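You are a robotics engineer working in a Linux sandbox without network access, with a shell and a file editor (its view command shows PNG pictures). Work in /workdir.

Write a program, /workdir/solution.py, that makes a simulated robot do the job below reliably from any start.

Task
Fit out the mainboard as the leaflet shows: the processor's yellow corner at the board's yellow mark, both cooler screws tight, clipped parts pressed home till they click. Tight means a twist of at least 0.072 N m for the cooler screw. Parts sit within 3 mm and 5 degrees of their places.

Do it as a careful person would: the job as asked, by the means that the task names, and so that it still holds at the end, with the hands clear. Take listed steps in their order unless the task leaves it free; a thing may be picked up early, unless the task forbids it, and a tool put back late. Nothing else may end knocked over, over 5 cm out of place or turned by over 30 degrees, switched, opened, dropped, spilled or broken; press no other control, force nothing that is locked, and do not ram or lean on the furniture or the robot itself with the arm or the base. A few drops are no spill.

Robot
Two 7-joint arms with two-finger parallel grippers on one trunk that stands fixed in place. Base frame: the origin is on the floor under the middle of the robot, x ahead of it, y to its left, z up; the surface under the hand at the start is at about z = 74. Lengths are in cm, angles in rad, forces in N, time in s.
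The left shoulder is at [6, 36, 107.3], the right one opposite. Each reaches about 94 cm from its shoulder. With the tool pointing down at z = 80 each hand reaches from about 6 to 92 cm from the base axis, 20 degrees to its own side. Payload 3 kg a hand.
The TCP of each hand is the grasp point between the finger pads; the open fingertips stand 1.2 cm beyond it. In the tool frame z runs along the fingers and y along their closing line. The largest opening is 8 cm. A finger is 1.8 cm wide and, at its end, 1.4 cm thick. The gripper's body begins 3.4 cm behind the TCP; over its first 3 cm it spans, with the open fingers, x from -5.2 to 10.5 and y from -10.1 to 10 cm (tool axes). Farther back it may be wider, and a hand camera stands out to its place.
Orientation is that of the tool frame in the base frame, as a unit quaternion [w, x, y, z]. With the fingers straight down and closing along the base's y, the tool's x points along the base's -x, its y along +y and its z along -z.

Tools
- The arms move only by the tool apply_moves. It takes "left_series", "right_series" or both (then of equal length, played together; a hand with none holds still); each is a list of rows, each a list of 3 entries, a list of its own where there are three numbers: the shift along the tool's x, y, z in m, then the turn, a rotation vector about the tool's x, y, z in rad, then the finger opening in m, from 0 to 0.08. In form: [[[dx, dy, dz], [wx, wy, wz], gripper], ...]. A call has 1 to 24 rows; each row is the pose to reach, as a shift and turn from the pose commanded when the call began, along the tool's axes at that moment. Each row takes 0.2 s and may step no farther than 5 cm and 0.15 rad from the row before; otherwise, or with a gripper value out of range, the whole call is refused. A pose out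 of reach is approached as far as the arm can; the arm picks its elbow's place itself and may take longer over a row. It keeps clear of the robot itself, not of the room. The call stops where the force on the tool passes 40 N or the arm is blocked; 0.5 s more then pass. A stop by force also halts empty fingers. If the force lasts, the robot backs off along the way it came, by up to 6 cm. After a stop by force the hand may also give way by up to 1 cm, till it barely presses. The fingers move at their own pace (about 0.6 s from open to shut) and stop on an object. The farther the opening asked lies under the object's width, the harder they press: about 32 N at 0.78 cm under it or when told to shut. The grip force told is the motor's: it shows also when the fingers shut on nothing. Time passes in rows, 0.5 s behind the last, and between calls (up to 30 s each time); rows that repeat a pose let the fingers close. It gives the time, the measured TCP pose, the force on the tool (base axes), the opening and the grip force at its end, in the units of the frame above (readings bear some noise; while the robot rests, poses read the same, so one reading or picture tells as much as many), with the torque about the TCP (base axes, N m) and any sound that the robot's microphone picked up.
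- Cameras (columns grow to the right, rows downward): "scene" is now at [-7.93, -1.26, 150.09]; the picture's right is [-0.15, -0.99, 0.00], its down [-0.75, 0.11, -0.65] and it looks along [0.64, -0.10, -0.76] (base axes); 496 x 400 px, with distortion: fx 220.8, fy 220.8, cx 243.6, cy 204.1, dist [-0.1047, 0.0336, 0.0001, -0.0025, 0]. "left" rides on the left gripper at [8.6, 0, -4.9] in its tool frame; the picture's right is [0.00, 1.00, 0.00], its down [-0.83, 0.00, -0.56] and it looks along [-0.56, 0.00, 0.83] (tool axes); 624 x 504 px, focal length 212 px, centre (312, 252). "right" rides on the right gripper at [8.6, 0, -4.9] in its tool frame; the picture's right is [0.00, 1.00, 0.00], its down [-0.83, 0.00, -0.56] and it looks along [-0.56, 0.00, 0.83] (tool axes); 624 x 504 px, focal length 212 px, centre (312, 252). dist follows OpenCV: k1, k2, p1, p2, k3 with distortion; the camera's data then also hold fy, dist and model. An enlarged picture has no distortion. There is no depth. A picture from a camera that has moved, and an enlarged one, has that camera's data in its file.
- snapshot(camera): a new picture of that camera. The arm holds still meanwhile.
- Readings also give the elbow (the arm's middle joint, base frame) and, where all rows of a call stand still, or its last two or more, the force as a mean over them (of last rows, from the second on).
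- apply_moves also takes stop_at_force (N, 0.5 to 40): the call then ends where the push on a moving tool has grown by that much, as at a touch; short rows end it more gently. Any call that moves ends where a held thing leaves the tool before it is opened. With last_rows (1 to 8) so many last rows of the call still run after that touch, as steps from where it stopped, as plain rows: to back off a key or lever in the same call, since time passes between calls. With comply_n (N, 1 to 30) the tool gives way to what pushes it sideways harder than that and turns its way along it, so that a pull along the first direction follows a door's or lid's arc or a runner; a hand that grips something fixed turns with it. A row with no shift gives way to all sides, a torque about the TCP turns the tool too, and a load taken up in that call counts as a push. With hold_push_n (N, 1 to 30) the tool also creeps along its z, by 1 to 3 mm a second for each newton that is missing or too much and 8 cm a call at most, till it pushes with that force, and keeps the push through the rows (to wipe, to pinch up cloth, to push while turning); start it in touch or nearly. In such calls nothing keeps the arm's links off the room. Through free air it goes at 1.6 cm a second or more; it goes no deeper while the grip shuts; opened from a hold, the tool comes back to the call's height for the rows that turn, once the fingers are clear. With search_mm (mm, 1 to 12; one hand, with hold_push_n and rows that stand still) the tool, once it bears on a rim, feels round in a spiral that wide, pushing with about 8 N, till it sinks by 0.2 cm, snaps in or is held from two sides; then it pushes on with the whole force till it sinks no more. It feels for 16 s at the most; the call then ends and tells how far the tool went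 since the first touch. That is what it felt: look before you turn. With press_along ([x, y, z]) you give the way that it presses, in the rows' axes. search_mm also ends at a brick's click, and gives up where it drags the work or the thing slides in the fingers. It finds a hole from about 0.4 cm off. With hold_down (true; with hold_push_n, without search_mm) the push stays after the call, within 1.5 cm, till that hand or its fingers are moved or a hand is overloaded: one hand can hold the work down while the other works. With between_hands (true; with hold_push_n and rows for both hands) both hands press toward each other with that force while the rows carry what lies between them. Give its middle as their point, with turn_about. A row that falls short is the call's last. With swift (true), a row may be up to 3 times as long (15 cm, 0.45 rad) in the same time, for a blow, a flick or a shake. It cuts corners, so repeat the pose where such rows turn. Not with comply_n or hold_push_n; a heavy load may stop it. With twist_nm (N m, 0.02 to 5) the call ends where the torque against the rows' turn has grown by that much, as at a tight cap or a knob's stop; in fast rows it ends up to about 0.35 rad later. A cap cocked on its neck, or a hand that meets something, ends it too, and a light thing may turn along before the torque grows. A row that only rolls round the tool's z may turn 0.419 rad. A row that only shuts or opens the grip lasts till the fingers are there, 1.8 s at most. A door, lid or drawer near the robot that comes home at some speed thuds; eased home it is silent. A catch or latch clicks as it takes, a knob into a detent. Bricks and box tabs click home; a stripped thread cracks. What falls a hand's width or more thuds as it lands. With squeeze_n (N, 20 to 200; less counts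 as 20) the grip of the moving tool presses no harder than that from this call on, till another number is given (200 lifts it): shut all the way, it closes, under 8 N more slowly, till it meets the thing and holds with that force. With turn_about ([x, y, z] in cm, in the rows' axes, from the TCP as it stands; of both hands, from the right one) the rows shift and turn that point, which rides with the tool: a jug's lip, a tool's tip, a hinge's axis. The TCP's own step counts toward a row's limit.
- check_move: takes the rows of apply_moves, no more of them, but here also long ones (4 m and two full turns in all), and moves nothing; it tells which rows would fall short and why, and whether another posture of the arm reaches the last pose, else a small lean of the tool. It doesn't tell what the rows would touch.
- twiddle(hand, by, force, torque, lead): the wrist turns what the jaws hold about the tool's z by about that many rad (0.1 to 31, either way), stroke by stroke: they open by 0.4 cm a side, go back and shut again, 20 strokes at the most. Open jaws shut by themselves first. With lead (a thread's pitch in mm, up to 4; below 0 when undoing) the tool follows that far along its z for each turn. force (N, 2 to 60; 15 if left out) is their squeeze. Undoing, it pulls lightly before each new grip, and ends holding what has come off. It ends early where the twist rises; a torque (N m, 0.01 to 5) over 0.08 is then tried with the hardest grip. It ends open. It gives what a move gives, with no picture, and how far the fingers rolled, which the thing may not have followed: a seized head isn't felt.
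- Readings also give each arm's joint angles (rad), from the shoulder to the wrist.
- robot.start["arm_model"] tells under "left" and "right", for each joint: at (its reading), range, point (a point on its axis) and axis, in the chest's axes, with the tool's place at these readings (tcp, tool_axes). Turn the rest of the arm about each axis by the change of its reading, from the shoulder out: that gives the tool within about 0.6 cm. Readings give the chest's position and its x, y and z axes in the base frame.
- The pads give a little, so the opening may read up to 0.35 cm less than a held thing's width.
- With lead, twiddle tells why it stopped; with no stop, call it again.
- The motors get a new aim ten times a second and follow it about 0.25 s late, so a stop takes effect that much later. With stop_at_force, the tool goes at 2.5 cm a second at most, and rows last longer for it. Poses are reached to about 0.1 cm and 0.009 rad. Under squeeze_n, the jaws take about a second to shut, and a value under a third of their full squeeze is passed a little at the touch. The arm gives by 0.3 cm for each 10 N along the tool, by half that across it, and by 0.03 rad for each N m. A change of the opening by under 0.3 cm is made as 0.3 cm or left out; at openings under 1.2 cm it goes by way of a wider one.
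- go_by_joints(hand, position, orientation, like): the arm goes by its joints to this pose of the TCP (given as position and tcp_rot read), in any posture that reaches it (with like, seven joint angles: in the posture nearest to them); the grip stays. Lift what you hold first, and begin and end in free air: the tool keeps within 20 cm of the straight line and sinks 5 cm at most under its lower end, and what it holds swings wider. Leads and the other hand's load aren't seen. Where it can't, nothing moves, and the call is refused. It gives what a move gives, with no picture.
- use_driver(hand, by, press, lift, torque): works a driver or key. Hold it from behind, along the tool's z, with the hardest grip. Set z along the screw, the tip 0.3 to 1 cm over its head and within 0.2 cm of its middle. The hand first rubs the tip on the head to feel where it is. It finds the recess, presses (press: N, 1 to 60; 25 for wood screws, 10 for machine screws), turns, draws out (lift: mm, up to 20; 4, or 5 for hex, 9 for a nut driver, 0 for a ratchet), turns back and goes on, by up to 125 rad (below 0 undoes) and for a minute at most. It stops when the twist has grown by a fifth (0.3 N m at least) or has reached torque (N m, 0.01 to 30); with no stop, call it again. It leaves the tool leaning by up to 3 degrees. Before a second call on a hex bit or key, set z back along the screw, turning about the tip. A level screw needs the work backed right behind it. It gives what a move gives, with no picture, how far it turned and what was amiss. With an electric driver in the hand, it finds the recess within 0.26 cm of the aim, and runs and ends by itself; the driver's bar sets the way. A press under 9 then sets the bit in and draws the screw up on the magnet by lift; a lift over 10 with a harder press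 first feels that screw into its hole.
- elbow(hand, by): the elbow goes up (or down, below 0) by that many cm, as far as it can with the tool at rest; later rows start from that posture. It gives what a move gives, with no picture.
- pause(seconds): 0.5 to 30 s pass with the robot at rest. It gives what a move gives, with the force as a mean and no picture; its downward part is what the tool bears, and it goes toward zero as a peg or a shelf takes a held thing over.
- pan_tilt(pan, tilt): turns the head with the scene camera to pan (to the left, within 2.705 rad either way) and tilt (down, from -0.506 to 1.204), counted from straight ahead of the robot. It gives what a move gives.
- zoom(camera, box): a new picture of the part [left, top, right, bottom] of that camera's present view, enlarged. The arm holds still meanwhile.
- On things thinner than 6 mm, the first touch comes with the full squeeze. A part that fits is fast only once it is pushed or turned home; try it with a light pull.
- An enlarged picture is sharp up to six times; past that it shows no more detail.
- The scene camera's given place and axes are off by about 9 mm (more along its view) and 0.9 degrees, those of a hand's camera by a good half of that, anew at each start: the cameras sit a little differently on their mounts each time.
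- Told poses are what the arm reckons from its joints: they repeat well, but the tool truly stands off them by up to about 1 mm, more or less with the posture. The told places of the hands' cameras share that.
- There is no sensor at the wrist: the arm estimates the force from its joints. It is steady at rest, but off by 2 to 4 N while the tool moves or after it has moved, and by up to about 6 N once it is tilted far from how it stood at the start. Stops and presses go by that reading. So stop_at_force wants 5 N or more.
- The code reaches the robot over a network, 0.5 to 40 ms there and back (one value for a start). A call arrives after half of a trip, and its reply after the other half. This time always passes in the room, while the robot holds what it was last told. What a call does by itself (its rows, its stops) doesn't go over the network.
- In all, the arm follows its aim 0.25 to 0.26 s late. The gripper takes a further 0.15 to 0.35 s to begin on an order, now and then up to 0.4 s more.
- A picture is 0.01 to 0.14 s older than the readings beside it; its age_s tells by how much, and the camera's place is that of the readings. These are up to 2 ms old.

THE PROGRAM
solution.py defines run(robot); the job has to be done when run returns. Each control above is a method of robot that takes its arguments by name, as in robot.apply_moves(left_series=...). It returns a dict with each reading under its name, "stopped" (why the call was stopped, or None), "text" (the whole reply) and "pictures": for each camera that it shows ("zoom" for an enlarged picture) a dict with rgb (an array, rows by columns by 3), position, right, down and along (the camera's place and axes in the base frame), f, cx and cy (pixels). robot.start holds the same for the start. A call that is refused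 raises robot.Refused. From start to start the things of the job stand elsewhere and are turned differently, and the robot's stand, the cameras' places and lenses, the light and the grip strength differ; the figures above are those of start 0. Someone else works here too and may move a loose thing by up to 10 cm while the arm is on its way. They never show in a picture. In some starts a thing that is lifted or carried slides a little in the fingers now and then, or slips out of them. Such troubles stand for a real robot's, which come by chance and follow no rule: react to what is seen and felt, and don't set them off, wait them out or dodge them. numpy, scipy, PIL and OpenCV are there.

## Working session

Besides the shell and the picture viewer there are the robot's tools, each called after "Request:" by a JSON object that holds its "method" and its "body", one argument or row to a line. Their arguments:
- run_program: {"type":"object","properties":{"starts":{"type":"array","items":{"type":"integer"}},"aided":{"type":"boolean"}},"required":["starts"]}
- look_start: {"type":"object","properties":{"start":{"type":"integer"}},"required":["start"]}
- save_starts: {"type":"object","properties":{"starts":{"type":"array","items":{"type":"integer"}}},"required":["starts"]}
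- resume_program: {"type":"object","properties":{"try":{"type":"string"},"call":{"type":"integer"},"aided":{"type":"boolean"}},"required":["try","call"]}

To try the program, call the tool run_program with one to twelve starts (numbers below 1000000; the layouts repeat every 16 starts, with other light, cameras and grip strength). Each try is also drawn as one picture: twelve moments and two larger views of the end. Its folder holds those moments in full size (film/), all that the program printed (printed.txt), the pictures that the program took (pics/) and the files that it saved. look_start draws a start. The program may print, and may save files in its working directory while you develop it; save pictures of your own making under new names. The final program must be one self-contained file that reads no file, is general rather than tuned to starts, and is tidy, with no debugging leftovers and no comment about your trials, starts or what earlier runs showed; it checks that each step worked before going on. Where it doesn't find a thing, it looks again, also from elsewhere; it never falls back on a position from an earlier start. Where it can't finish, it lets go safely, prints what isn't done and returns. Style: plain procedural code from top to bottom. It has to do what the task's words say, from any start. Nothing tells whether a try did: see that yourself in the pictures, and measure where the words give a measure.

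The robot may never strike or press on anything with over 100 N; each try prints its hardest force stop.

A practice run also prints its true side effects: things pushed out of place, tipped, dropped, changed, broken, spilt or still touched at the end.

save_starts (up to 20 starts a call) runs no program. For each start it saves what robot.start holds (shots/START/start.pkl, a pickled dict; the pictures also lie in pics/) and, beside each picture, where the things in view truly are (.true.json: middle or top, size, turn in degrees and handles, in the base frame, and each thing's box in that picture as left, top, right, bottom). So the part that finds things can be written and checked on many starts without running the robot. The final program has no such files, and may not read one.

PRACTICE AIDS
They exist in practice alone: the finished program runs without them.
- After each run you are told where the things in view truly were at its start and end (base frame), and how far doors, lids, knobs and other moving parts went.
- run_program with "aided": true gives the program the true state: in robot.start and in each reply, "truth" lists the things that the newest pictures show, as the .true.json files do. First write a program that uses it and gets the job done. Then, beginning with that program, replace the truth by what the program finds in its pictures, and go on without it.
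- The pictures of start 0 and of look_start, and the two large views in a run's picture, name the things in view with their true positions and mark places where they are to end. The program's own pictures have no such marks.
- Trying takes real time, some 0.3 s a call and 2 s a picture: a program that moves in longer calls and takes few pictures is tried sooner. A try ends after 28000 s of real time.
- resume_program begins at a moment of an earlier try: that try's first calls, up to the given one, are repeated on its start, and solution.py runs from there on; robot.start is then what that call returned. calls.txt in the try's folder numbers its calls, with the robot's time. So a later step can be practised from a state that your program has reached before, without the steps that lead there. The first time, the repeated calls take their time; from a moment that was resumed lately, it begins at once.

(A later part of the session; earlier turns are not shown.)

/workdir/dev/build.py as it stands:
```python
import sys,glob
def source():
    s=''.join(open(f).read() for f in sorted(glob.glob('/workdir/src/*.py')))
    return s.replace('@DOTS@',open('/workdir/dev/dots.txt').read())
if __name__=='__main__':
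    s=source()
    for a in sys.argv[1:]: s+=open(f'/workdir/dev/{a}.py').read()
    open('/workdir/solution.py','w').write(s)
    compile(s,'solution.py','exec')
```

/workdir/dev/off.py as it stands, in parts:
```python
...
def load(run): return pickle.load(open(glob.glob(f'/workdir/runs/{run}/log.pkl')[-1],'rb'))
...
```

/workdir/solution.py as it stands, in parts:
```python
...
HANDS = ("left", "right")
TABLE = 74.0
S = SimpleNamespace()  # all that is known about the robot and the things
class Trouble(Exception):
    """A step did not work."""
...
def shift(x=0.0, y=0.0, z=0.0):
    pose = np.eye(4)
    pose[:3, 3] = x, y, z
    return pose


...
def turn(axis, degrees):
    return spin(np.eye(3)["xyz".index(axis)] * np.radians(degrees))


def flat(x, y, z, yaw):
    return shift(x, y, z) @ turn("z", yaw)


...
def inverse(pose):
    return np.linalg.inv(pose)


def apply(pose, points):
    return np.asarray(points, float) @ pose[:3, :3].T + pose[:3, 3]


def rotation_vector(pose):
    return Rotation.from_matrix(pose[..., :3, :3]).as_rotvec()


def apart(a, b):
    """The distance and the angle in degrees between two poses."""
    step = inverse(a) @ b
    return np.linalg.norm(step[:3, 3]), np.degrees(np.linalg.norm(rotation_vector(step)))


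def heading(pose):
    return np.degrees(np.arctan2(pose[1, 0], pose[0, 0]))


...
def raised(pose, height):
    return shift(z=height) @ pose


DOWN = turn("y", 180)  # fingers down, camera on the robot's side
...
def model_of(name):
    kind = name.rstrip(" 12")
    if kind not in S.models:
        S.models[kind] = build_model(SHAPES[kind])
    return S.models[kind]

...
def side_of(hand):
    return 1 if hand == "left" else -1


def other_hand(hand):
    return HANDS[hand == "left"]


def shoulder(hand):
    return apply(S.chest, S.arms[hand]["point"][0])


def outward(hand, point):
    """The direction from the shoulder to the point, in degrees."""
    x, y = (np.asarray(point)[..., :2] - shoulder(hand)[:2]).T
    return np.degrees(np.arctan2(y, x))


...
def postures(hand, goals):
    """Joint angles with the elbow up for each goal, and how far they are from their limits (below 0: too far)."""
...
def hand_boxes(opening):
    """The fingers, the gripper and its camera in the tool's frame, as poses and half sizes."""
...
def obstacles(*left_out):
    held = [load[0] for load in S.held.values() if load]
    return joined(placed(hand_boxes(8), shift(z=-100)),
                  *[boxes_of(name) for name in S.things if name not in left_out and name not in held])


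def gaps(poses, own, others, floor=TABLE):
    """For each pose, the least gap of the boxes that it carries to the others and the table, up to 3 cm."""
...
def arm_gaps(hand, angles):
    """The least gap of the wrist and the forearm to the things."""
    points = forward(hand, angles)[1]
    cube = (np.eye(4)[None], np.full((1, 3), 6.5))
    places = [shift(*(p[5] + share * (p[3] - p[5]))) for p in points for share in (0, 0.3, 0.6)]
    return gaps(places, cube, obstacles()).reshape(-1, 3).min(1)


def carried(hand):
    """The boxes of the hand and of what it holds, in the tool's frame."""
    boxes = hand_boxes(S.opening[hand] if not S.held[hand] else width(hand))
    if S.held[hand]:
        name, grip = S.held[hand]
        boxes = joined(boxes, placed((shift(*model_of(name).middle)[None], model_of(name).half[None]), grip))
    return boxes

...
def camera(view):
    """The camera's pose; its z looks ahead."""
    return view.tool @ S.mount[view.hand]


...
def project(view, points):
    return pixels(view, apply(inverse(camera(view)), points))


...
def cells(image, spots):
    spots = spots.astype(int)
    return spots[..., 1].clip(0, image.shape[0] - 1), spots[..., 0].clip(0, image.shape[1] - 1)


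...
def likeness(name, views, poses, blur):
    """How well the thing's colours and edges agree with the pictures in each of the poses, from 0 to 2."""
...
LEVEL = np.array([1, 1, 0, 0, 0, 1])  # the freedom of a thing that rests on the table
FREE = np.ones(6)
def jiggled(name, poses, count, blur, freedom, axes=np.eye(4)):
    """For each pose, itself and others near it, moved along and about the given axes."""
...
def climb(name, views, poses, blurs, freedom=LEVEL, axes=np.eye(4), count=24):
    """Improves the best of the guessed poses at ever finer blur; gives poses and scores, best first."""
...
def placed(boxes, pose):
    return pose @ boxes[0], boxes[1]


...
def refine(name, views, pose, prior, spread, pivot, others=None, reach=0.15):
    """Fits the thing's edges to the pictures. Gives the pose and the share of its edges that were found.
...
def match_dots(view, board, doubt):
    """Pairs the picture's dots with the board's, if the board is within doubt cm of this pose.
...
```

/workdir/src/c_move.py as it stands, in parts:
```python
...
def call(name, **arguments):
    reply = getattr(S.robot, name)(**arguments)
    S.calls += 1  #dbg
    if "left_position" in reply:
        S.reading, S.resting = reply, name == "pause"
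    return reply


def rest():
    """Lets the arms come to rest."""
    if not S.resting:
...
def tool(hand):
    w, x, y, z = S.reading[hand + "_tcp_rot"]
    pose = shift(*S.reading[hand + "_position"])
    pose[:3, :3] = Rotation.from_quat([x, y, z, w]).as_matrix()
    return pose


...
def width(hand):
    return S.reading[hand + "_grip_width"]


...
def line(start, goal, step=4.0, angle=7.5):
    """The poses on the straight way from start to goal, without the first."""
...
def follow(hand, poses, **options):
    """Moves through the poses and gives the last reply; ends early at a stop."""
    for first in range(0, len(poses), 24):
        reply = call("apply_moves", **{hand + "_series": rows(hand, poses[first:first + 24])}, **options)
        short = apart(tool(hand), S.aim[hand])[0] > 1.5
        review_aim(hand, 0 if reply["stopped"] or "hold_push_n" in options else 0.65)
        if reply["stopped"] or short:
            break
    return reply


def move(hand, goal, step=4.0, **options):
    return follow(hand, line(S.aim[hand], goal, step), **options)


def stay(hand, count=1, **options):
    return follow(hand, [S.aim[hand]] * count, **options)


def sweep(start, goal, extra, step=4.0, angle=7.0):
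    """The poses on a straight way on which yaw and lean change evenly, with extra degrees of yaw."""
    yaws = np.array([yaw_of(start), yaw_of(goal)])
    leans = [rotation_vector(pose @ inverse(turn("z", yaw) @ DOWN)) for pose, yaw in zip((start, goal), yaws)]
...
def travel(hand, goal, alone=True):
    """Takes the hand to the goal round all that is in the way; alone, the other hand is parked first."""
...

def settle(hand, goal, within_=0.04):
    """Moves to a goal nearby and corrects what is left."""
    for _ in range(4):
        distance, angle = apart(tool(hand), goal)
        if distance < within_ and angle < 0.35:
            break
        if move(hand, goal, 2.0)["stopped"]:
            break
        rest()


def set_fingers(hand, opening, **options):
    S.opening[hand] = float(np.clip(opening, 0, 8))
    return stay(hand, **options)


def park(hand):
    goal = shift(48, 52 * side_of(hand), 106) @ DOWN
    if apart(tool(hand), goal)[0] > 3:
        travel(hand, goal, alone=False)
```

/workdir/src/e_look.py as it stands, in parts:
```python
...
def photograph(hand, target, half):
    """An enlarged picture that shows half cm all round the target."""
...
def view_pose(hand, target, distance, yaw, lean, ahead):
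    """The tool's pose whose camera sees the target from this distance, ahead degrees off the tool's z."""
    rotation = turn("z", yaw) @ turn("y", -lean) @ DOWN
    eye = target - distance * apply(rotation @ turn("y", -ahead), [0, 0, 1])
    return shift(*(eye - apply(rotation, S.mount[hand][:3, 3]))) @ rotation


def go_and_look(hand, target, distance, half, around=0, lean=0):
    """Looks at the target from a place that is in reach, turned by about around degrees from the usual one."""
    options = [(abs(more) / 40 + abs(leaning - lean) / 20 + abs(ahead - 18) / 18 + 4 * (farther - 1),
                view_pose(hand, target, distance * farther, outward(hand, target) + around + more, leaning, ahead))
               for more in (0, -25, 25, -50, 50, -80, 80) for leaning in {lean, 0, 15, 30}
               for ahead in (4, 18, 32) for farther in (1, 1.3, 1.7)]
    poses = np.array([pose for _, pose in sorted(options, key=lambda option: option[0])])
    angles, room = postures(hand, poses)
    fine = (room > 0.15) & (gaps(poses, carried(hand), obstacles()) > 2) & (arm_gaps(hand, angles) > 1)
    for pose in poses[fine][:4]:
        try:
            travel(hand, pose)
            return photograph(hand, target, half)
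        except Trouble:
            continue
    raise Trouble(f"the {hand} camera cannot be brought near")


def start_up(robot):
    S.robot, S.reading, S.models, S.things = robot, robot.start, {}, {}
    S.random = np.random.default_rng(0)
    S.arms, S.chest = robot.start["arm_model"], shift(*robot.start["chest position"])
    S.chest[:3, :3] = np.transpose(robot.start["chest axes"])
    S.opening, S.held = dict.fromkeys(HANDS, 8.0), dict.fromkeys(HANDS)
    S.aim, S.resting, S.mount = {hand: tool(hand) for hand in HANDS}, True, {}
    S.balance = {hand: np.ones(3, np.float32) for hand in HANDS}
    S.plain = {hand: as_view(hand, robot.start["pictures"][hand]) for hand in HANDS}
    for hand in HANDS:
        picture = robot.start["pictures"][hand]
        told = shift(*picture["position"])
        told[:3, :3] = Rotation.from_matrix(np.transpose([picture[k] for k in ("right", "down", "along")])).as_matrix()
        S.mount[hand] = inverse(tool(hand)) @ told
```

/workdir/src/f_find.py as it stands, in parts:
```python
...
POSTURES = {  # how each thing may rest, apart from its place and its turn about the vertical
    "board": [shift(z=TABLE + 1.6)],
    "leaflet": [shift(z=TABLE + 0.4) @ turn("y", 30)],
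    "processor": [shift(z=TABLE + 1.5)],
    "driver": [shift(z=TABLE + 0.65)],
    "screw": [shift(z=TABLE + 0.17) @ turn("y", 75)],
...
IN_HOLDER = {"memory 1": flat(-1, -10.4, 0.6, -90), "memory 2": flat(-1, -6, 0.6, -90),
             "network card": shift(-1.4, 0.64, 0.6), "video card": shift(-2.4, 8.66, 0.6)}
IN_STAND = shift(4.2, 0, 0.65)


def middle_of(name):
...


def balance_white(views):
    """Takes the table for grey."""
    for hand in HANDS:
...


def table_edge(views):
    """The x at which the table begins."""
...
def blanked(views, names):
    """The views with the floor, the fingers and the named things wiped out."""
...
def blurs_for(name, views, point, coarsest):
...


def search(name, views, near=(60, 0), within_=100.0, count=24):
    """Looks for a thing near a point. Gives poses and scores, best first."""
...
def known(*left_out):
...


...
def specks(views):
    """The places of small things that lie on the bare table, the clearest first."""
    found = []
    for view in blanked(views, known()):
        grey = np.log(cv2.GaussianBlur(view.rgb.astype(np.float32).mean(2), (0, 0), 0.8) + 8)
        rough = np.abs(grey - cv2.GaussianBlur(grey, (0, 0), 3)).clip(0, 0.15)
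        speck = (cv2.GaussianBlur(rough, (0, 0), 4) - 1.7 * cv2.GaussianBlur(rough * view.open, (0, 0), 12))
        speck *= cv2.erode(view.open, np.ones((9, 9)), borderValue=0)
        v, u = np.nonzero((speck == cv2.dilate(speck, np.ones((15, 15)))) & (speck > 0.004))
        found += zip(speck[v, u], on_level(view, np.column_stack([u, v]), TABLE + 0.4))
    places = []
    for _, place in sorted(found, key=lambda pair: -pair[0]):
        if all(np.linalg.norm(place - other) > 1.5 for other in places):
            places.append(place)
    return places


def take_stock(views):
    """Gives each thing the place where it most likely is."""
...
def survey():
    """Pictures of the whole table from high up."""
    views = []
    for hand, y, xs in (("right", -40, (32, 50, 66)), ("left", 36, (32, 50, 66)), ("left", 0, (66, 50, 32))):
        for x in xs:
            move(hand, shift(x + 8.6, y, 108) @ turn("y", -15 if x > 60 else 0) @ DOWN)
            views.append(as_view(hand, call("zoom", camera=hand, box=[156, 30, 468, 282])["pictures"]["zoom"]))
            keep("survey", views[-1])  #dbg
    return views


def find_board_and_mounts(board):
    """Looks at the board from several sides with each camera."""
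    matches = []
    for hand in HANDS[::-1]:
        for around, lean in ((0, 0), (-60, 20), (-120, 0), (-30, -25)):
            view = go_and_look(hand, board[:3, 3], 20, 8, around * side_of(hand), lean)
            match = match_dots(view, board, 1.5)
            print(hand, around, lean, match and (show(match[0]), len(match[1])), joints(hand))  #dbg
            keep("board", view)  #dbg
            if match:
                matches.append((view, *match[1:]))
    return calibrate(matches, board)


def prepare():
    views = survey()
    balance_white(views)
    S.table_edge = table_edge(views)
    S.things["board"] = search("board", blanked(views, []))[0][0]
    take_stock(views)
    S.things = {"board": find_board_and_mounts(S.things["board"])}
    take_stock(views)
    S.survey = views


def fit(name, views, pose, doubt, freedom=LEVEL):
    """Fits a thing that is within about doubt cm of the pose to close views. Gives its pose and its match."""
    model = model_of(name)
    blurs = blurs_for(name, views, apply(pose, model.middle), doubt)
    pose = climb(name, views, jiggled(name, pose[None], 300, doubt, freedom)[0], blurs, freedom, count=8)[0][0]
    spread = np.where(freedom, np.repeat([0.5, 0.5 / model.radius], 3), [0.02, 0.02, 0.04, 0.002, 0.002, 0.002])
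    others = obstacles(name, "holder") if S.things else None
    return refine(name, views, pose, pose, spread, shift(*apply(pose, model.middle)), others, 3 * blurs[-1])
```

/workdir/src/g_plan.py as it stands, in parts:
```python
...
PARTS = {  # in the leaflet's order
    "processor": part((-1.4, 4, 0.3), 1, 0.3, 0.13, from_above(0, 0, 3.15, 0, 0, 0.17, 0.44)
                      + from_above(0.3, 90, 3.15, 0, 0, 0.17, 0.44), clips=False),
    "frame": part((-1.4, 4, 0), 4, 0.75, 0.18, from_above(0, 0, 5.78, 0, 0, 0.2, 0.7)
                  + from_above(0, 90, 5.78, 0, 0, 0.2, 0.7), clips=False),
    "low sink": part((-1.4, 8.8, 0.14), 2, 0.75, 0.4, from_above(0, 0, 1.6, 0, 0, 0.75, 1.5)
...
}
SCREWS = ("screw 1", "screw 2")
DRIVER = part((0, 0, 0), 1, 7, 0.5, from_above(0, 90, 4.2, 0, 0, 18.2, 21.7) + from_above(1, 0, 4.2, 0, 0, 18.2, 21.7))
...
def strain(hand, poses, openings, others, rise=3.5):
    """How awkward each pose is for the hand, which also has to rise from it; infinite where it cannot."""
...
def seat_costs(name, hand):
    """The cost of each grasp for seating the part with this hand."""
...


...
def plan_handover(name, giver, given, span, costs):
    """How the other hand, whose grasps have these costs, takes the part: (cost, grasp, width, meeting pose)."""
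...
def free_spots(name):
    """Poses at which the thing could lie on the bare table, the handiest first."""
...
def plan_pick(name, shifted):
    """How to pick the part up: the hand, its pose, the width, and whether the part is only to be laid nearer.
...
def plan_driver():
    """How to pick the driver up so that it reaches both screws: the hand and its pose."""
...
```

```bash
cd /workdir && python3 - <<'EOF'
import re
p='src/c_move.py';s=open(p).read()
s=s.replace('''    if "left_position" in reply:
        S.reading, S.resting = reply, name == "pause"
    return reply
''','''    if "left_position" in reply:
        S.reading, S.resting = reply, name == "pause"
    S.sounds += " ".join(line for line in reply["text"].splitlines() if line.startswith("heard"))
    if "heard" in reply["text"] or reply["stopped"]:  #dbg
        print("   ", name, brief(reply, arguments))  #dbg
    return reply
''')
s=s.replace('''        if reply["stopped"] or short:
            break
    return reply
''','''        if reply["stopped"] or short:
            break
    check_hold(hand, reply["stopped"] and "stop_at_force" not in options)
    return reply


def check_hold(hand, doubtful):
    """Raises Trouble if the fingers have lost what they held; it is then taken to lie under them."""
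    if S.held[hand] and S.opening[hand] == 0:
        if doubtful:
            call("pause", seconds=1.0)
        if width(hand) < 0.08:
            (name, grip), S.held[hand] = S.held[hand], None
            S.fallen[name] = tool(hand) @ grip
            raise Trouble(f"the {name} has slipped out of the fingers")
''')
s=s.replace('''def settle(hand, goal, within_=0.04):
    """Moves to a goal nearby and corrects what is left."""
    for _ in range(4):
        distance, angle = apart(tool(hand), goal)
        if distance < within_ and angle < 0.35:
            break
''','''def settle(hand, goal, tolerance=0.05):
    """Moves to a goal nearby and corrects what is left; the height matters less."""
    for _ in range(4):
        miss = (tool(hand) - goal)[:3, 3] * [1, 1, 0.6]
        if np.linalg.norm(miss) < tolerance and apart(tool(hand), goal)[1] < 9 * tolerance:
            break
''')
open(p,'w').write(s)
p='src/e_look.py';s=open(p).read()
s=s.replace('''    S.random = np''','''    S.sounds, S.seats, S.fallen = "", {}, {}
    S.random = np''')
s=s.replace('''def start_up(robot):''','''def look_at(target, distance, half, around=0, lean=0):
    """Looks at the target with the nearest hand that is free and gets there."""
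    for hand in sorted(HANDS, key=lambda hand: np.linalg.norm(shoulder(hand) - target)):
        for pose in [] if S.held[hand] else view_poses(hand, target, distance, around * side_of(hand), lean)[:4]:
            try:
                travel(hand, pose)
                return photograph(hand, target, half)
            except Trouble:
                continue
    raise Trouble("no camera can be brought near")


def start_up(robot):''')
a=s.index('def go_and_look');b=s.index('def look_at')
s=s[:a]+'''def view_poses(hand, target, distance, around, lean):
    """Poses in reach that see the target, turned by about around degrees from the usual one; the best first."""
    options = [(abs(more) / 40 + abs(leaning - lean) / 20 + abs(ahead - 18) / 18 + 4 * (farther - 1),
                view_pose(hand, target, distance * farther, outward(hand, target) + around + more, leaning, ahead))
               for more in (0, -25, 25, -50, 50, -80, 80) for leaning in {lean, 0, 15, 30}
               for ahead in (4, 18, 32) for farther in (1, 1.3, 1.7)]
    poses = np.array([pose for _, pose in sorted(options, key=lambda option: option[0])])
    angles, room = postures(hand, poses)
    return poses[(room > 0.15) & (gaps(poses, carried(hand), obstacles()) > 2) & (arm_gaps(hand, angles) > 1)]


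'''+s[b:]
s=s.replace('''def look_at(target, distance, half, around=0, lean=0):
    """Looks at the target with the nearest hand that is free and gets there."""
    for hand in sorted(HANDS,''','''def look_at(target, distance, half, around=0, lean=0, hands=HANDS):
    """Looks at the target with the nearest hand that is free and gets there."""
    for hand in sorted(hands,''')
open(p,'w').write(s)

p='src/f_find.py';s=open(p).read()
s=s.replace('''            move(hand, shift(x + 8.6, y, 108) @''','''            travel(hand, shift(x + 8.6, y, 108) @''')
s=s.replace("view = go_and_look(hand, board[:3, 3], 20, 8, around * side_of(hand), lean)","view = look_at(board[:3, 3], 20, 8, around, lean, [hand])")
a=s.index('def prepare');b=s.index('def fit(')
s=s[:a]+s[b:]
s=s.replace('''        if all(np.linalg.norm(place - other) > 1.5 for other in places):
            places.append(place)''','''        if S.table_edge + 2.5 < place[0] < 100 and all(np.linalg.norm(place - other) > 2 for other in places):
            places.append(place)''')
open(p,'w').write(s)
EOF
cat > src/f_locate.py <<'EOF'


def clear_match(name):
    """The share of its edges that shows a thing to be where it was fitted."""
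    return 0.5 if name in SCREWS else 0.58 if name in CARDS or name == "driver" else 0.72


def yellow_corner(view, pose):
    """The processor's pose, turned so that the yellow corner is at its -x, -y; None if that does not show."""
    image = cv2.GaussianBlur(view.rgb.astype(np.float32), (0, 0), 2) * S.balance[view.hand]
    poses = [pose @ turn("z", 90 * k) for k in range(4)]
    red, green, blue = image[cells(image, project(view, [apply(p, [-1.25, -1.25, 0.44]) for p in poses]))].T
    yellow = (np.minimum(red, green) - blue) / (red + 10)
    print("yellow", yellow)  #dbg
    return poses[yellow.argmax()] if yellow.max() > np.sort(yellow)[-2] + 0.15 else None


def put(name, pose):
    """Notes where a thing is. The board takes the parts on it along."""
    S.things[name] = pose
    if name == "board":
        S.things.update({part: pose @ seat for part, seat in S.seats.items()})


def levelled(pose):
    return flat(*pose[:3, 3], heading(pose))


def inspect(name, pose):
    """Looks from close by whether the thing is near this pose, and if so notes where it is."""
    model = model_of(name)
    target, views = apply(pose, model.middle), []
    if name == "board":
        match = match_dots(look_at(target, 20, 9), pose, 1.5)
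        if match:
            put(name, levelled(match[0]))
        return bool(match)
    for around, lean, freedom in ((0, 0, LEVEL), (-70, 20, FREE)):
        views.append(look_at(target, 11 + model.radius, 1.2 * model.radius + 2, around, lean))
        guess = pose
        if name in SCREWS and pose[2, 2] < 0.9:
            guess = [*search(name, blanked(views, known(name)), target, 2.5)[0], pose][0]
        found, match = fit(name, views, guess, 0.1 if name in SCREWS else 0.4, freedom)
        keep(name, views[-1], pose=found)  #dbg
        print("inspect", name, show(pose), show(found), round(match, 2), likeness(name, views, found[None], 0.05))  #dbg
        if name == "processor":
            found = yellow_corner(views[-1], found)
        if match > clear_match(name) and found is not None and (name != "video card" or freedom is FREE):
            put(name, found)
            return True
        if match < 0.3 and name != "video card":
            break
    return False


def candidates(name, views, near, radius):
    """The poses near a point at which the views suggest the thing to be, the likeliest first."""
    if name not in SCREWS:
        carriers = {"processor": "rest", "driver": "stand"}.get(name, "holder" if name in CARDS else None)
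        return search(name, blanked(views, known(name, carriers)), near, radius)[0][:3]
    lying = [shift(*place[:2]) @ shift(-0.65) @ POSTURES["screw"][0] for place in specks(views)]
    standing = [S.things["block"] @ shift(x, 0, 0.8) for x in (-1.8, 1.8)]
    lying = [pose for pose in lying if np.linalg.norm(pose[:2, 3] - near[:2]) < radius]
    others = [middle_of(other) for other in SCREWS if other != name and other in S.things]
    return [pose for pose in lying[:3] + standing + lying[3:10]
            if all(np.linalg.norm(apply(pose, model_of(name).middle) - other) > 1.2 for other in others)]


def locate(name):
    """Measures where a thing is. If it is not where it was, looks round that place and then everywhere."""
    if name in S.fallen:
        S.things[name] = S.fallen.pop(name)
    elif name in S.things and inspect(name, S.things[name]):
        return
    last = S.things.get(name)
    near = middle_of("board") if last is None else np.append(middle_of(name)[:2], TABLE)
    for radius in ([] if last is None else [14 + model_of(name).radius]) + [100]:
        views = survey() if radius == 100 else [look_at(near, 32, radius, around) for around in (0, -80)]
        [keep("wide", view) for view in views if radius < 100]  #dbg
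        S.things.pop(name, None)
        poses = candidates(name, views, near, radius)
        for pose in poses:
            S.things[name] = pose
            if inspect(name, pose):
                return
    S.things.pop(name, None)
    raise Trouble(f"the {name} is not to be seen")


def prepare():
    """Finds all things, and how the cameras sit on the hands."""
    views = survey()
    balance_white(views)
    S.table_edge = table_edge(views)
    S.things["board"] = search("board", blanked(views, []))[0][0]
    take_stock(views)
    S.things = {"board": find_board_and_mounts(S.things["board"])}
    take_stock(views)
    S.survey = views  #dbg
    checkpoint("stock")  #dbg
    for pose in candidates(SCREWS[0], views, middle_of("block"), 35):
        missing = [name for name in SCREWS if name not in S.things]
        if missing and all(np.linalg.norm(pose[:3, 3] - middle_of(name)) > 1.8 for name in SCREWS if name in S.things):
            inspect(missing[0], pose)
EOF
cat > src/h_hold.py <<'EOF'


# ---------------------------------------------------------------- holding

IN_PADS = np.array([1, 0, 1, 0, 1, 0])  # how a thing can slide between the fingers, in the tool's axes


def held_pose(hand):
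    return tool(hand) @ S.held[hand][1]


def goal_for(hand, pose):
    """The tool's pose that puts the held thing at this pose."""
    return pose @ inverse(S.held[hand][1])


def in_hand(hand):
    """Measures how the held thing sits in the fingers."""
    name, grip = S.held[hand]
    model = model_of(name)
    view = photograph(hand, apply(held_pose(hand), model.middle), 1.1 * model.radius + 0.3)
    before, doubt = view.tool @ grip, min(0.5, 0.3 * model.radius)
    slid = climb(name, [view], jiggled(name, before[None], 400, doubt, IN_PADS, view.tool)[0],
                 blurs_for(name, [view], before[:3, 3], doubt), IN_PADS, view.tool, 8)[0][0]
    spread = np.array([0.1, 0.1, 0.1, 0.02, 0.03, 0.02])
    fits = [refine(name, [view], pose, pose, spread, view.tool @ shift(z=0.6)) for pose in (before, slid)]
    pose, match = fits[fits[1][1] > fits[0][1] + 0.06]
    keep("held", view, pose=pose, name=name)  #dbg
    print("in hand", name, [(six(inverse(view.tool) @ p @ inverse(grip)), round(m, 2)) for p, m in fits], width(hand))  #dbg
    if match > 0.7 * clear_match(name):
        S.held[hand] = name, inverse(view.tool) @ pose
    return match > 0.7 * clear_match(name)


def stand_off(name, grasp):
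    """How far the hand has to back off from this grasp for its fingertips to be clear of the thing."""
    backs = np.arange(1, 9, 0.25)
    clear = gaps([grasp @ shift(z=-back) for back in backs], hand_boxes(0), model_of(name).boxes, -np.inf) > 0.6
    return backs[clear.argmax()] if clear.any() else backs[-1]


def reach_in(hand, goal, back, force):
    """Moves the open fingers round a thing from back cm away; draws back if they meet something."""
    settle(hand, goal @ shift(z=0.3 - back), 0.07)
    for _ in range(2):
        if not move(hand, goal, 0.4, stop_at_force=force)["stopped"]:
            break
    print("reach in", six(inverse(goal) @ tool(hand)))  #dbg
    if apart(tool(hand), goal)[0] > 0.25:
        move(hand, goal @ shift(z=-back), 1)
        raise Trouble("the fingers met something")
    settle(hand, goal, 0.06)


def grip_shut(hand, span):
    """Shuts the fingers; tells whether they hold something of about this width."""
    set_fingers(hand, 0)
    if S.reading[hand + "_gripper_force"] < 10:
        stay(hand, 4)
    print("shut", width(hand), span, brief(S.reading, {hand + "_series": 0}))  #dbg
    return max(span - 0.4, 0.15) < width(hand) < span + 0.3


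def pick(hand, name, goal, span, rise=3.5):
    """Takes a thing up."""
    model, grasp = model_of(name), inverse(S.things[name]) @ goal
    back = stand_off(name, grasp)
    set_fingers(hand, span + (1.6 if name == "driver" else 0.8))
    travel(hand, goal @ shift(z=-back))
    view = photograph(hand, middle_of(name), 1.2 * model.radius + 0.3)
    freedom = LEVEL * [1, 1, 1, 1, 1, name not in SCREWS or S.things[name][2, 2] < 0.9]
    pose, match = fit(name, [view], S.things[name], min(0.15, 0.1 * model.radius), freedom)
    keep(name, view, pose=pose)  #dbg
    print("hover", name, six(inverse(S.things[name]) @ pose), round(match, 2), back)  #dbg
    if match < 0.8 * clear_match(name) or apart(pose @ grasp, goal)[0] > 0.6:
        raise Trouble(f"the {name} is no longer where it was")
    S.things[name], goal = pose, pose @ grasp
    reach_in(hand, goal, back, 8)
    if not grip_shut(hand, span):
        set_fingers(hand, span + 0.8)
        move(hand, goal @ shift(z=-back), 1)
        raise Trouble(f"the fingers did not get hold of the {name}")
    S.held[hand] = name, inverse(tool(hand)) @ pose
    S.seats.pop(name, None)
    if move(hand, raised(tool(hand), rise), 0.7)["stopped"]:
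        raise Trouble(f"the {name} does not come free")


def release(hand, play):
    """Opens the fingers a little and draws them back."""
    name, grip = S.held[hand]
    S.things[name], S.held[hand] = held_pose(hand), None
    set_fingers(hand, width(hand) + 0.1 + play)
    move(hand, tool(hand) @ shift(z=-stand_off(name, inverse(grip))), 0.7)


def put_down(hand, places):
    """Sets the held thing down at the handiest of the places."""
    name, grip = S.held[hand]
    costs = strain(hand, np.array(places) @ inverse(grip), np.full(len(places), width(hand) + 0.6), obstacles())
    if not np.isfinite(costs).any():
        raise Trouble(f"there is no place for the {name}")
    place = places[costs.argmin()]
    print("put down", name, show(place))  #dbg
    travel(hand, goal_for(hand, raised(place, 3)))
    in_hand(hand)
    settle(hand, goal_for(hand, raised(place, 2.6)), 0.08)
    move(hand, goal_for(hand, raised(place, -0.15)), 0.3, stop_at_force=6)
    release(hand, 0.5)
    S.things[name] = place


def hand_over(giver):
    """Passes the held part to the other hand, in a grasp with which that one can seat it."""
    name, taker = S.held[giver][0], other_hand(giver)
    plan = plan_handover(name, giver, inverse(S.held[giver][1]), width(giver), seat_costs(name, taker))
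    if not plan:
        raise Trouble(f"the {name} cannot be passed to the other hand")
    _, grasp, span, place = plan
    model, back = model_of(name), stand_off(name, grasp)
    print("handover", show(place), six(grasp @ DOWN), span, back)  #dbg
    travel(giver, goal_for(giver, place))
    set_fingers(taker, span + 0.8)
    travel(taker, place @ grasp @ shift(z=-back - 4), alone=False)
    in_hand(giver)
    move(taker, held_pose(giver) @ grasp @ shift(z=-back - 0.4), 1.5, stop_at_force=8)
    before = held_pose(giver)
    view = photograph(taker, apply(before, model.middle), 1.1 * model.radius + 0.4)
    sight = np.linalg.qr((before[:3, 3] - camera(view)[:3, 3])[:, None], "complete")[0]
    pivot = shift(*(before @ grasp)[:3, 3])
    pivot[:3, :3] = sight * np.linalg.det(sight)
    pose, match = refine(name, [view], before, before, np.array([0.05, 0.2, 0.2, 0.015, 0.015, 0.015]), pivot,
                         placed(hand_boxes(width(giver)), tool(giver)), 0.25)
    keep("taker", view, pose=pose, name=name)  #dbg
    print("taker sees", six(inverse(before @ grasp) @ pose @ grasp), round(match, 2))  #dbg
    checkpoint("meeting")  #dbg
    pose = pose if match > 0.7 * clear_match(name) else before
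    reach_in(taker, pose @ grasp, back + 0.4, 6)
    if not grip_shut(taker, span):
        set_fingers(taker, span + 0.8)
        move(taker, pose @ grasp @ shift(z=-back - 4), 1)
        raise Trouble(f"the other hand did not get hold of the {name}")
    S.held[taker] = name, inverse(tool(taker)) @ pose
    release(giver, 0.6)
    move(giver, tool(giver) @ shift(z=-4), 2)
    check_hold(taker, False)
    in_hand(taker)
EOF
cat > src/i_fit.py <<'EOF'


# ---------------------------------------------------------------- fitting a part

def sight_board(hand, point):
    """Measures the board's pose by the dots round a point on it. Tells whether they were seen."""
    board = S.things["board"]
    for target, half in ((0.8 * point * [1, 1, 0], 6), (0 * point, 11)):
        view = photograph(hand, apply(board, target), half)
        match = match_dots(view, board, 0.3) or match_dots(view, board, 1.5)
        keep("dots", view)  #dbg
        print("dots", match and (six(inverse(board) @ match[0]), len(match[1])))  #dbg
        if match and len(match[1]) >= 10:
            put("board", levelled(match[0]))
            return True
    return False


def best_seat(hand):
    """The handiest way to seat the part as it is held; None if there is none."""
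    name, grip = S.held[hand]
    seats = PARTS[name].seats
    costs = strain(hand, S.things["board"] @ seats @ inverse(grip), np.full(len(seats), width(hand) + 0.45),
                   obstacles())
    print("seat costs", costs.round(1))  #dbg
    return seats[costs.argmin()] if np.isfinite(costs).any() else None


def over_seat(hand, seat, height):
    return goal_for(hand, raised(S.things["board"] @ seat, height))


def off_seat(hand, seat):
    """The held thing's pose as seen from its seat."""
    return inverse(S.things["board"] @ seat) @ held_pose(hand)


def push_down(hand, force, count):
    way = S.aim[hand][:3, :3].T @ [0, 0, -1]
    return stay(hand, count, hold_push_n=force, press_along=way.tolist())


def bring_over(hand, seat, height):
    """Brings the held thing above its seat and measures the board from there."""
    for _ in range(2):
        travel(hand, over_seat(hand, seat, height))
        if sight_board(hand, seat[:3, 3]):
            return
        park(hand)
        locate("board")


def find_way_in(hand, seat):
    """Lowers the held part till it has entered its seat; where it catches, tries again a little aside."""
    name = S.held[hand][0]
    kind = PARTS[name]
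    for x, y in ((0, 0), (0, 0), (1, 0), (-1, 0), (0, 1), (0, -1), (1, 1), (-1, -1), (1, -1), (-1, 1)):
        grip, aim = S.held[hand][1], seat @ shift(0.09 * x, 0.09 * y)
        in_hand(hand)
        if apart(grip, S.held[hand][1])[1] > 3 and best_seat(hand) is None:
            raise Trouble(f"the {name} has turned in the fingers")
        settle(hand, over_seat(hand, aim, kind.entry + 0.3))
        print("over", six(off_seat(hand, seat)))  #dbg
        for _ in range(2):
            move(hand, over_seat(hand, aim, -0.1), 0.15, stop_at_force=6)
            print("lowered", six(off_seat(hand, seat)))  #dbg
            if off_seat(hand, seat)[2, 3] < kind.home:
                return
        move(hand, over_seat(hand, aim, kind.entry + 0.9), 0.5)
        sight_board(hand, seat[:3, 3])
    raise Trouble(f"the {name} does not go into its seat")


def press_home(hand):
    """Pushes down ever harder till the clips snap; tells whether they did."""
    for force in (18, 25, 30, 35):
        if "snap" not in S.sounds:
            push_down(hand, force, 6)
            print("push", force, show(tool(hand)), brief(S.reading, {hand + "_series": 0}))  #dbg
    return "snap" in S.sounds


def seen_seated(hand, name, seat):
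    """Whether a picture shows the part to sit in its seat."""
    model, pose = model_of(name), S.things["board"] @ seat
    view = photograph(hand, apply(pose, model.middle), 1.2 * model.radius + 0.3)
    spread = np.array([0.05, 0.05, 0.2, 0.03, 0.03, 0.01]) * np.repeat([1, 3 / model.radius], 3)
    found, match = refine(name, [view], pose, pose, spread, pose, obstacles(name))
    keep("after", view, pose=found, name=name)  #dbg
    print("after", six(inverse(pose) @ found), round(match, 2))  #dbg
    distance, angle = apart(pose, found)
    return match > 0.8 * clear_match(name) and distance < 0.25 and angle < (10 if name in SCREWS else 3)


def seat_part(hand, seat):
    """Puts the held part into its seat."""
    name = S.held[hand][0]
    kind = PARTS[name]
    bring_over(hand, seat, kind.entry + 1.6)
    checkpoint("over " + name)  #dbg
    S.sounds = ""
    find_way_in(hand, seat)
    if kind.clips and not press_home(hand):
        raise Trouble(f"the {name} does not click home")
    if not kind.clips and name not in SCREWS:
        push_down(hand, 8, 4)
    print("seated", six(off_seat(hand, seat)))  #dbg
    release(hand, 0.35)
    put(name, S.things["board"] @ seat)
    move(hand, raised(tool(hand), 1.5))
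    if not seen_seated(hand, name, seat) and not kind.clips:
        raise Trouble(f"the {name} does not sit right")
    S.seats[name] = seat


def let_go(hand):
    """Sets down what the hand holds: where it was taken, else on the bare table, else right below."""
    if not S.held[hand]:
        return
    name = S.held[hand][0]
    try:
        move(hand, raised(tool(hand), 2), 0.7)
        put_down(hand, free_spots(name) or [S.origin])
    except Trouble:
        if S.held[hand]:
            move(hand, raised(tool(hand), TABLE - tool(hand)[2, 3]), 0.5, stop_at_force=6)
            release(hand, 0.5)


def install(name):
    """Fetches a part and fits it, with new attempts after a mishap."""
    shifted = False
    for _ in range(7):
        try:
            locate(name)
            hand, goal, span, aside = plan_pick(name, shifted)
            S.origin = S.things[name]
            pick(hand, name, goal, span)
            in_hand(hand)
            if aside:
                put_down(hand, free_spots(name))
                shifted = True
                continue
            if best_seat(hand) is None:
                checkpoint("picked " + name)  #dbg
                hand_over(hand)
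                hand = other_hand(hand)
            seat = best_seat(hand)
            if seat is None:
                raise Trouble(f"the {name} cannot be seated as it is held")
            return seat_part(hand, seat)
        except Trouble as trouble:
            print("Trying again:", trouble)
            trouble_seen(trouble)  #dbg
            for hand in HANDS:
                let_go(hand)
    raise Trouble(f"the {name} could not be fitted")
EOF
cat > src/j_screws.py <<'EOF'


# ---------------------------------------------------------------- the screws

def sight_tip(hand):
    """Measures where the held driver's tip is."""
    pose = held_pose(hand)
    view = photograph(hand, apply(pose, [0, 0, 6]), 4)
    found, match = refine("driver", [view], pose, pose, np.array([0.1, 0.1, 0.05, 0.01, 0.02, 0.01]), view.tool, reach=0.3)
    keep("tip", view, pose=found, name="driver")  #dbg
    print("tip", six(inverse(pose) @ found), round(match, 2))  #dbg
    if match > 0.4:
        S.held[hand] = "driver", inverse(view.tool) @ found


def tighten(hand, name):
    """Drives a screw in till the driver's clutch clicks."""
    heads = PARTS[name].seats @ shift(z=1.35)
    costs = strain(hand, S.things["board"] @ heads @ inverse(S.held[hand][1]), np.full(len(heads), width(hand)),
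                   obstacles())
    head = heads[costs.argmin()]
    bring_over(hand, head, 4)
    for x, y in ((0, 0), (0, 0), (1, 0), (-1, 0), (0, 1), (0, -1)):
        aim = head @ shift(0.15 * x, 0.15 * y)
        sight_tip(hand)
        settle(hand, over_seat(hand, aim, 0.5), 0.06)
        checkpoint("drive")  #dbg
        S.sounds, lowest = "", np.inf
        for _ in range(6):
            push_down(hand, 12, 12)
            height = off_seat(hand, head)[2, 3]
            print("drive", six(off_seat(hand, head)), brief(S.reading, {hand + "_series": 0}))  #dbg
            if "click" in S.sounds or height > lowest - 0.03:
                break
            lowest = height
        move(hand, over_seat(hand, aim, 2), 0.5)
        if "click" in S.sounds and height < -0.45:
            S.seats[name] = S.seats[name] @ shift(z=-0.5)
            return
        sight_board(hand, head[:3, 3])
    raise Trouble(f"the {name} does not get tight")


def return_driver(hand):
    place = S.origin
    travel(hand, goal_for(hand, raised(place, 8)))
    sight_tip(hand)
    settle(hand, goal_for(hand, raised(place, 6.9)), 0.08)
    move(hand, goal_for(hand, raised(place, -0.2)), 0.5, stop_at_force=7)
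    print("driver back", six(inverse(place) @ held_pose(hand)))  #dbg
    release(hand, 1.5)
    S.things["driver"] = place


def tighten_screws():
    """Fetches the electric driver, tightens both screws and puts it back."""
    locate("driver")
    hand, goal = plan_driver()
    S.origin = S.things["driver"]
    pick(hand, "driver", goal, 4.2, rise=8)
    for name in SCREWS:
        tighten(hand, name)
    return_driver(hand)
EOF
cat > src/k_run.py <<'EOF'


# ---------------------------------------------------------------- the job

def run(robot):
    start_up(robot)
    prepare()
    for name in PARTS:
        install(name)
        checkpoint(name)  #dbg
        if name == SCREWS[-1]:
            tighten_screws()
            checkpoint("tight")  #dbg
    for hand in HANDS:
        park(hand)
EOF
sed -i 's/^SCREWS = ("screw 1", "screw 2")$//' src/g_plan.py
python3 - <<'EOF'
p='/workdir/src/f_find.py';s=open(p).read()
s=s.replace('IN_STAND = shift(4.2, 0, 0.65)\n','IN_STAND = shift(4.2, 0, 0.65)\nCARDS, SCREWS = tuple(IN_HOLDER), ("screw 1", "screw 2")\n')
open(p,'w').write(s)
p='/workdir/src/g_plan.py';s=open(p).read()
s=s.replace('}\n\nDRIVER','}\nDRIVER')
open(p,'w').write(s)
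EOF
cat > dev/hooks.py <<'EOF'

# ---- dev hooks
import pickle as _pk, time as _tm, os as _os, glob as _gl, traceback as _tb
np.set_printoptions(precision=3, suppress=True, linewidth=170)
LOG = []
S.calls = 0
def dump(name='log.pkl'): _pk.dump(LOG, open(name, 'wb'))
def show(p): return '(%.2f %.2f %.2f y%.1f t%.1f)'%(*p[:3,3],heading(p),np.degrees(np.arccos(max(-1,min(1,p[2,2])))))
def six(p): return '[%.2f %.2f %.2f | %.1f %.1f %.1f]'%(*p[:3,3],*np.degrees(rotation_vector(p)))
def _plain(v): return SimpleNamespace(**{**vars(v),'maps':[]})
def keep(tag,v,**kw):
    LOG.append(dict(tag=tag,view=_plain(v),mount=dict(S.mount),balance=dict(S.balance),things=dict(S.things),held=dict(S.held),call=S.calls,table_edge=getattr(S,'table_edge',30),**kw));return v
def checkpoint(tag):
    d={k:v for k,v in vars(S).items() if k not in ('robot','models','reading')}
    if 'survey' in d: d['survey']=[_plain(v) for v in d['survey']] if tag in('stock','prepared') else []
    _pk.dump((tag,S.reading['time_s'],S.reading['left_position'],S.reading['right_position'],d),open('state_%s_%d.pkl'%(tag.replace(' ','_'),S.calls),'wb'));print('CHECKPOINT',tag,S.calls,S.reading['time_s'],'cpu %.0f'%_tm.process_time())
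def restore(robot,path):
    tag,t,l,r,d=_pk.load(open(_gl.glob('/workdir/runs/'+path)[0],'rb'))
    S.sounds,S.seats,S.fallen='',{},{}
    vars(S).update(d);S.robot=robot;S.reading=robot.start;S.models={}
    print('RESTORED',tag,t,robot.start['time_s'],l,robot.start['left_position'])
say=print
_dbg=open('debug.txt','w')
def print(*a,**k): say('%d:'%S.calls,*a,file=_dbg,flush=True)
def brief(r,args):
    h=[x for x in HANDS if x+'_series' in args or args.get('hand')==x]
    return ' '.join('%s f%s tq%s w%.2f g%.0f'%(x[0],r[x+'_force'],r[x+'_wrist_torque'],r[x+'_grip_width'],r[x+'_gripper_force']) for x in h).replace(', ',',')+' | '+'|'.join(l.replace('the force on the tool changed by as much as was asked; the commanded pose now lies on the row\'s line, as far along as the tool got','FORCE') for l in r['text'].split('\n') if not l.startswith(('left_','right_','chest','head pan','time_s','left joints','right joints')))
class Enough(Exception): pass
S.troubles=0;MAX_TROUBLES=6
def trouble_seen(t):
    say(S.calls,t);S.troubles+=1
    if S.troubles>=MAX_TROUBLES: raise Enough
def guarded(f):
    def run(robot):
        try: f(robot)
        except Enough: say('enough')
        except Exception: say(S.calls,_tb.format_exc()[-500:]);print(_tb.format_exc())
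        finally: dump()
    return run
run=guarded(run)
EOF
cat > dev/e9.py <<'EOF'
@guarded
def run(robot):
    global MAX_TROUBLES
    MAX_TROUBLES=2
    restore(robot,'020_start5/state_cooler*')
    B=S.things['board']
    for n in list(PARTS)[:7]: S.seats[n]=inverse(B)@S.things[n]
    S.things['driver']=S.things['stand']@IN_STAND
    S.things['screw 1']=flat(56.3,16.2,0,82)@shift(-.65)@POSTURES['screw'][0]
    S.things['screw 2']=S.things['block']@shift(1.8,0,.8)
    print(show(S.things['screw 2']),show(S.things['block']))
    for name in SCREWS: install(name);checkpoint(name)
    tighten_screws();checkpoint('tight')
EOF
python3 dev/build.py hooks e9 && python3 -m pyflakes solution.py 2>/dev/null | head; ls runs/020_start5/; grep -n "screw" runs/02[456]_start5/debug.txt | head
```

```text
calls.txt
debug.txt
film
film.png
log.pkl
pics
printed.txt
solution.py
state_chipset_sink_326.pkl
state_cooler_372.pkl
state_drive_sink_275.pkl
runs/025_start5/debug.txt:8:400: in hand screw 1 [0.02 -0.04 0.00 | -0.4 0.1 -0.0] 0.96
runs/025_start5/debug.txt:9:400: CHECKPOINT screw 1 held 400 523.2
runs/026_start5/debug.txt:1:400: RESTORED screw 1 held 523.2 523.2 [53.91, 6.56, 79.96] [53.89, 6.53, 79.96]
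runs/026_start5/debug.txt:3:403: in hand screw 1 [0.04 -0.00 -0.03 | -0.5 -0.2 0.0] 0.93
runs/026_start5/debug.txt:7:413: CHECKPOINT screw 1 over 413 537.0
runs/026_start5/debug.txt:10:422: CHECKPOINT screw 1 in 422 545.1
runs/026_start5/debug.txt:19:448: in hand screw 2 [0.00 0.05 0.00 | 0.5 0.2 -0.7] 0.84
runs/026_start5/debug.txt:20:448: CHECKPOINT screw 2 held 448 574.8
runs/026_start5/debug.txt:22:452: in hand screw 2 [0.04 0.01 -0.02 | -0.1 0.2 0.0] 0.92
runs/026_start5/debug.txt:26:462: CHECKPOINT screw 2 over 462 589.4
```

Request:
{"method": "resume_program", "body": {
  "try": "020_start5",
  "call": 372
}}

```text
start 5: the program ran to its end; ended at 719 s after 157 calls; force stops 0; side effects: none; picture: runs/030_start5/film.png
truly, at the start (base frame, cm): bare mainboard middle [55.7, -10.1, 76.1], turned 4.0 degrees; processor middle [44.9, 7.0, 75.7], turned -81.0 degrees; socket frame middle [45.0, 21.2, 74.4], turned -138.0 degrees; processor cooler middle [73.7, 11.1, 75.8], turned -107.0 degrees; tall regulator heat sink middle [54.3, 20.3, 75.1], turned -86.0 degrees; low regulator heat sink middle [76.9, -4.8, 74.7], turned 18.0 degrees; chipset heat sink middle [56.4, 39.6, 74.6], turned -96.0 degrees; drive heat sink middle [72.6, 33.7, 74.5], turned 76.0 degrees; cooler screw middle [53.9, 6.5, 75.5], turned -71.0 degrees; cooler screw middle [56.3, 16.2, 74.4], turned 82.0 degrees; cooler fan middle [56.7, 30.2, 74.7], turned -37.0 degrees; memory stick middle [47.8, -34.6, 76.3], turned 165.0 degrees; memory stick middle [52.1, -35.7, 76.3], turned 165.0 degrees; video card middle [61.1, -42.9, 77.0], turned 76.0 degrees; network card middle [57.7, -37.7, 77.6], turned -105.0 degrees; cross screwdriver middle [80.4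, -42.6, 84.1], turned -85.0 degrees
truly, at the end (base frame, cm): bare mainboard middle [55.2, -10.2, 76.1], turned 4.0 degrees; socket frame middle [53.6, -6.4, 76.0], turned -176.0 degrees; processor cooler middle [53.6, -6.4, 78.1], turned -176.0 degrees; tall regulator heat sink middle [46.4, -6.4, 76.9], turned -176.0 degrees; low regulator heat sink middle [53.3, -1.5, 76.5], turned 4.0 degrees; chipset heat sink middle [63.7, -16.5, 76.4], turned 4.0 degrees; drive heat sink middle [51.7, -11.9, 76.3], turned 4.0 degrees; cooler screw middle [48.9, -6.6, 76.6], turned 19.0 degrees; cooler fan middle [56.7, 30.2, 74.7], turned -37.0 degrees; memory stick middle [47.8, -34.6, 76.3], turned 165.0 degrees; memory stick middle [52.1, -35.7, 76.3], turned 165.0 degrees; video card middle [61.1, -42.9, 77.0], turned 76.0 degrees; network card middle [57.7, -37.7, 77.6], turned -105.0 degrees; electric cross screwdriver middle [81.1, -51.1, 89.9], turned -84.0 degrees; way bar (green end pushed in: it drives in; red: o middle [80.6, -51.1, 84.8], slid to 0.5 (shut -0.5, open 0.5); cross screwdriver middle [80.4, -42.6, 84.1], turned -85.0 degrees
truly, parts that move: way bar (green end pushed in: it drives in; red: o slides from -5 (shut) to 5 (open) mm: 5 at the start, 5 to 5 on the way, 5 at the end; electric cross screwdriver shaft turns from 0 (shut) to 360 (open) degrees: -2303.9 at the start, -4606.7 to -2303.9 on the way, -4606.7 at the end
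```

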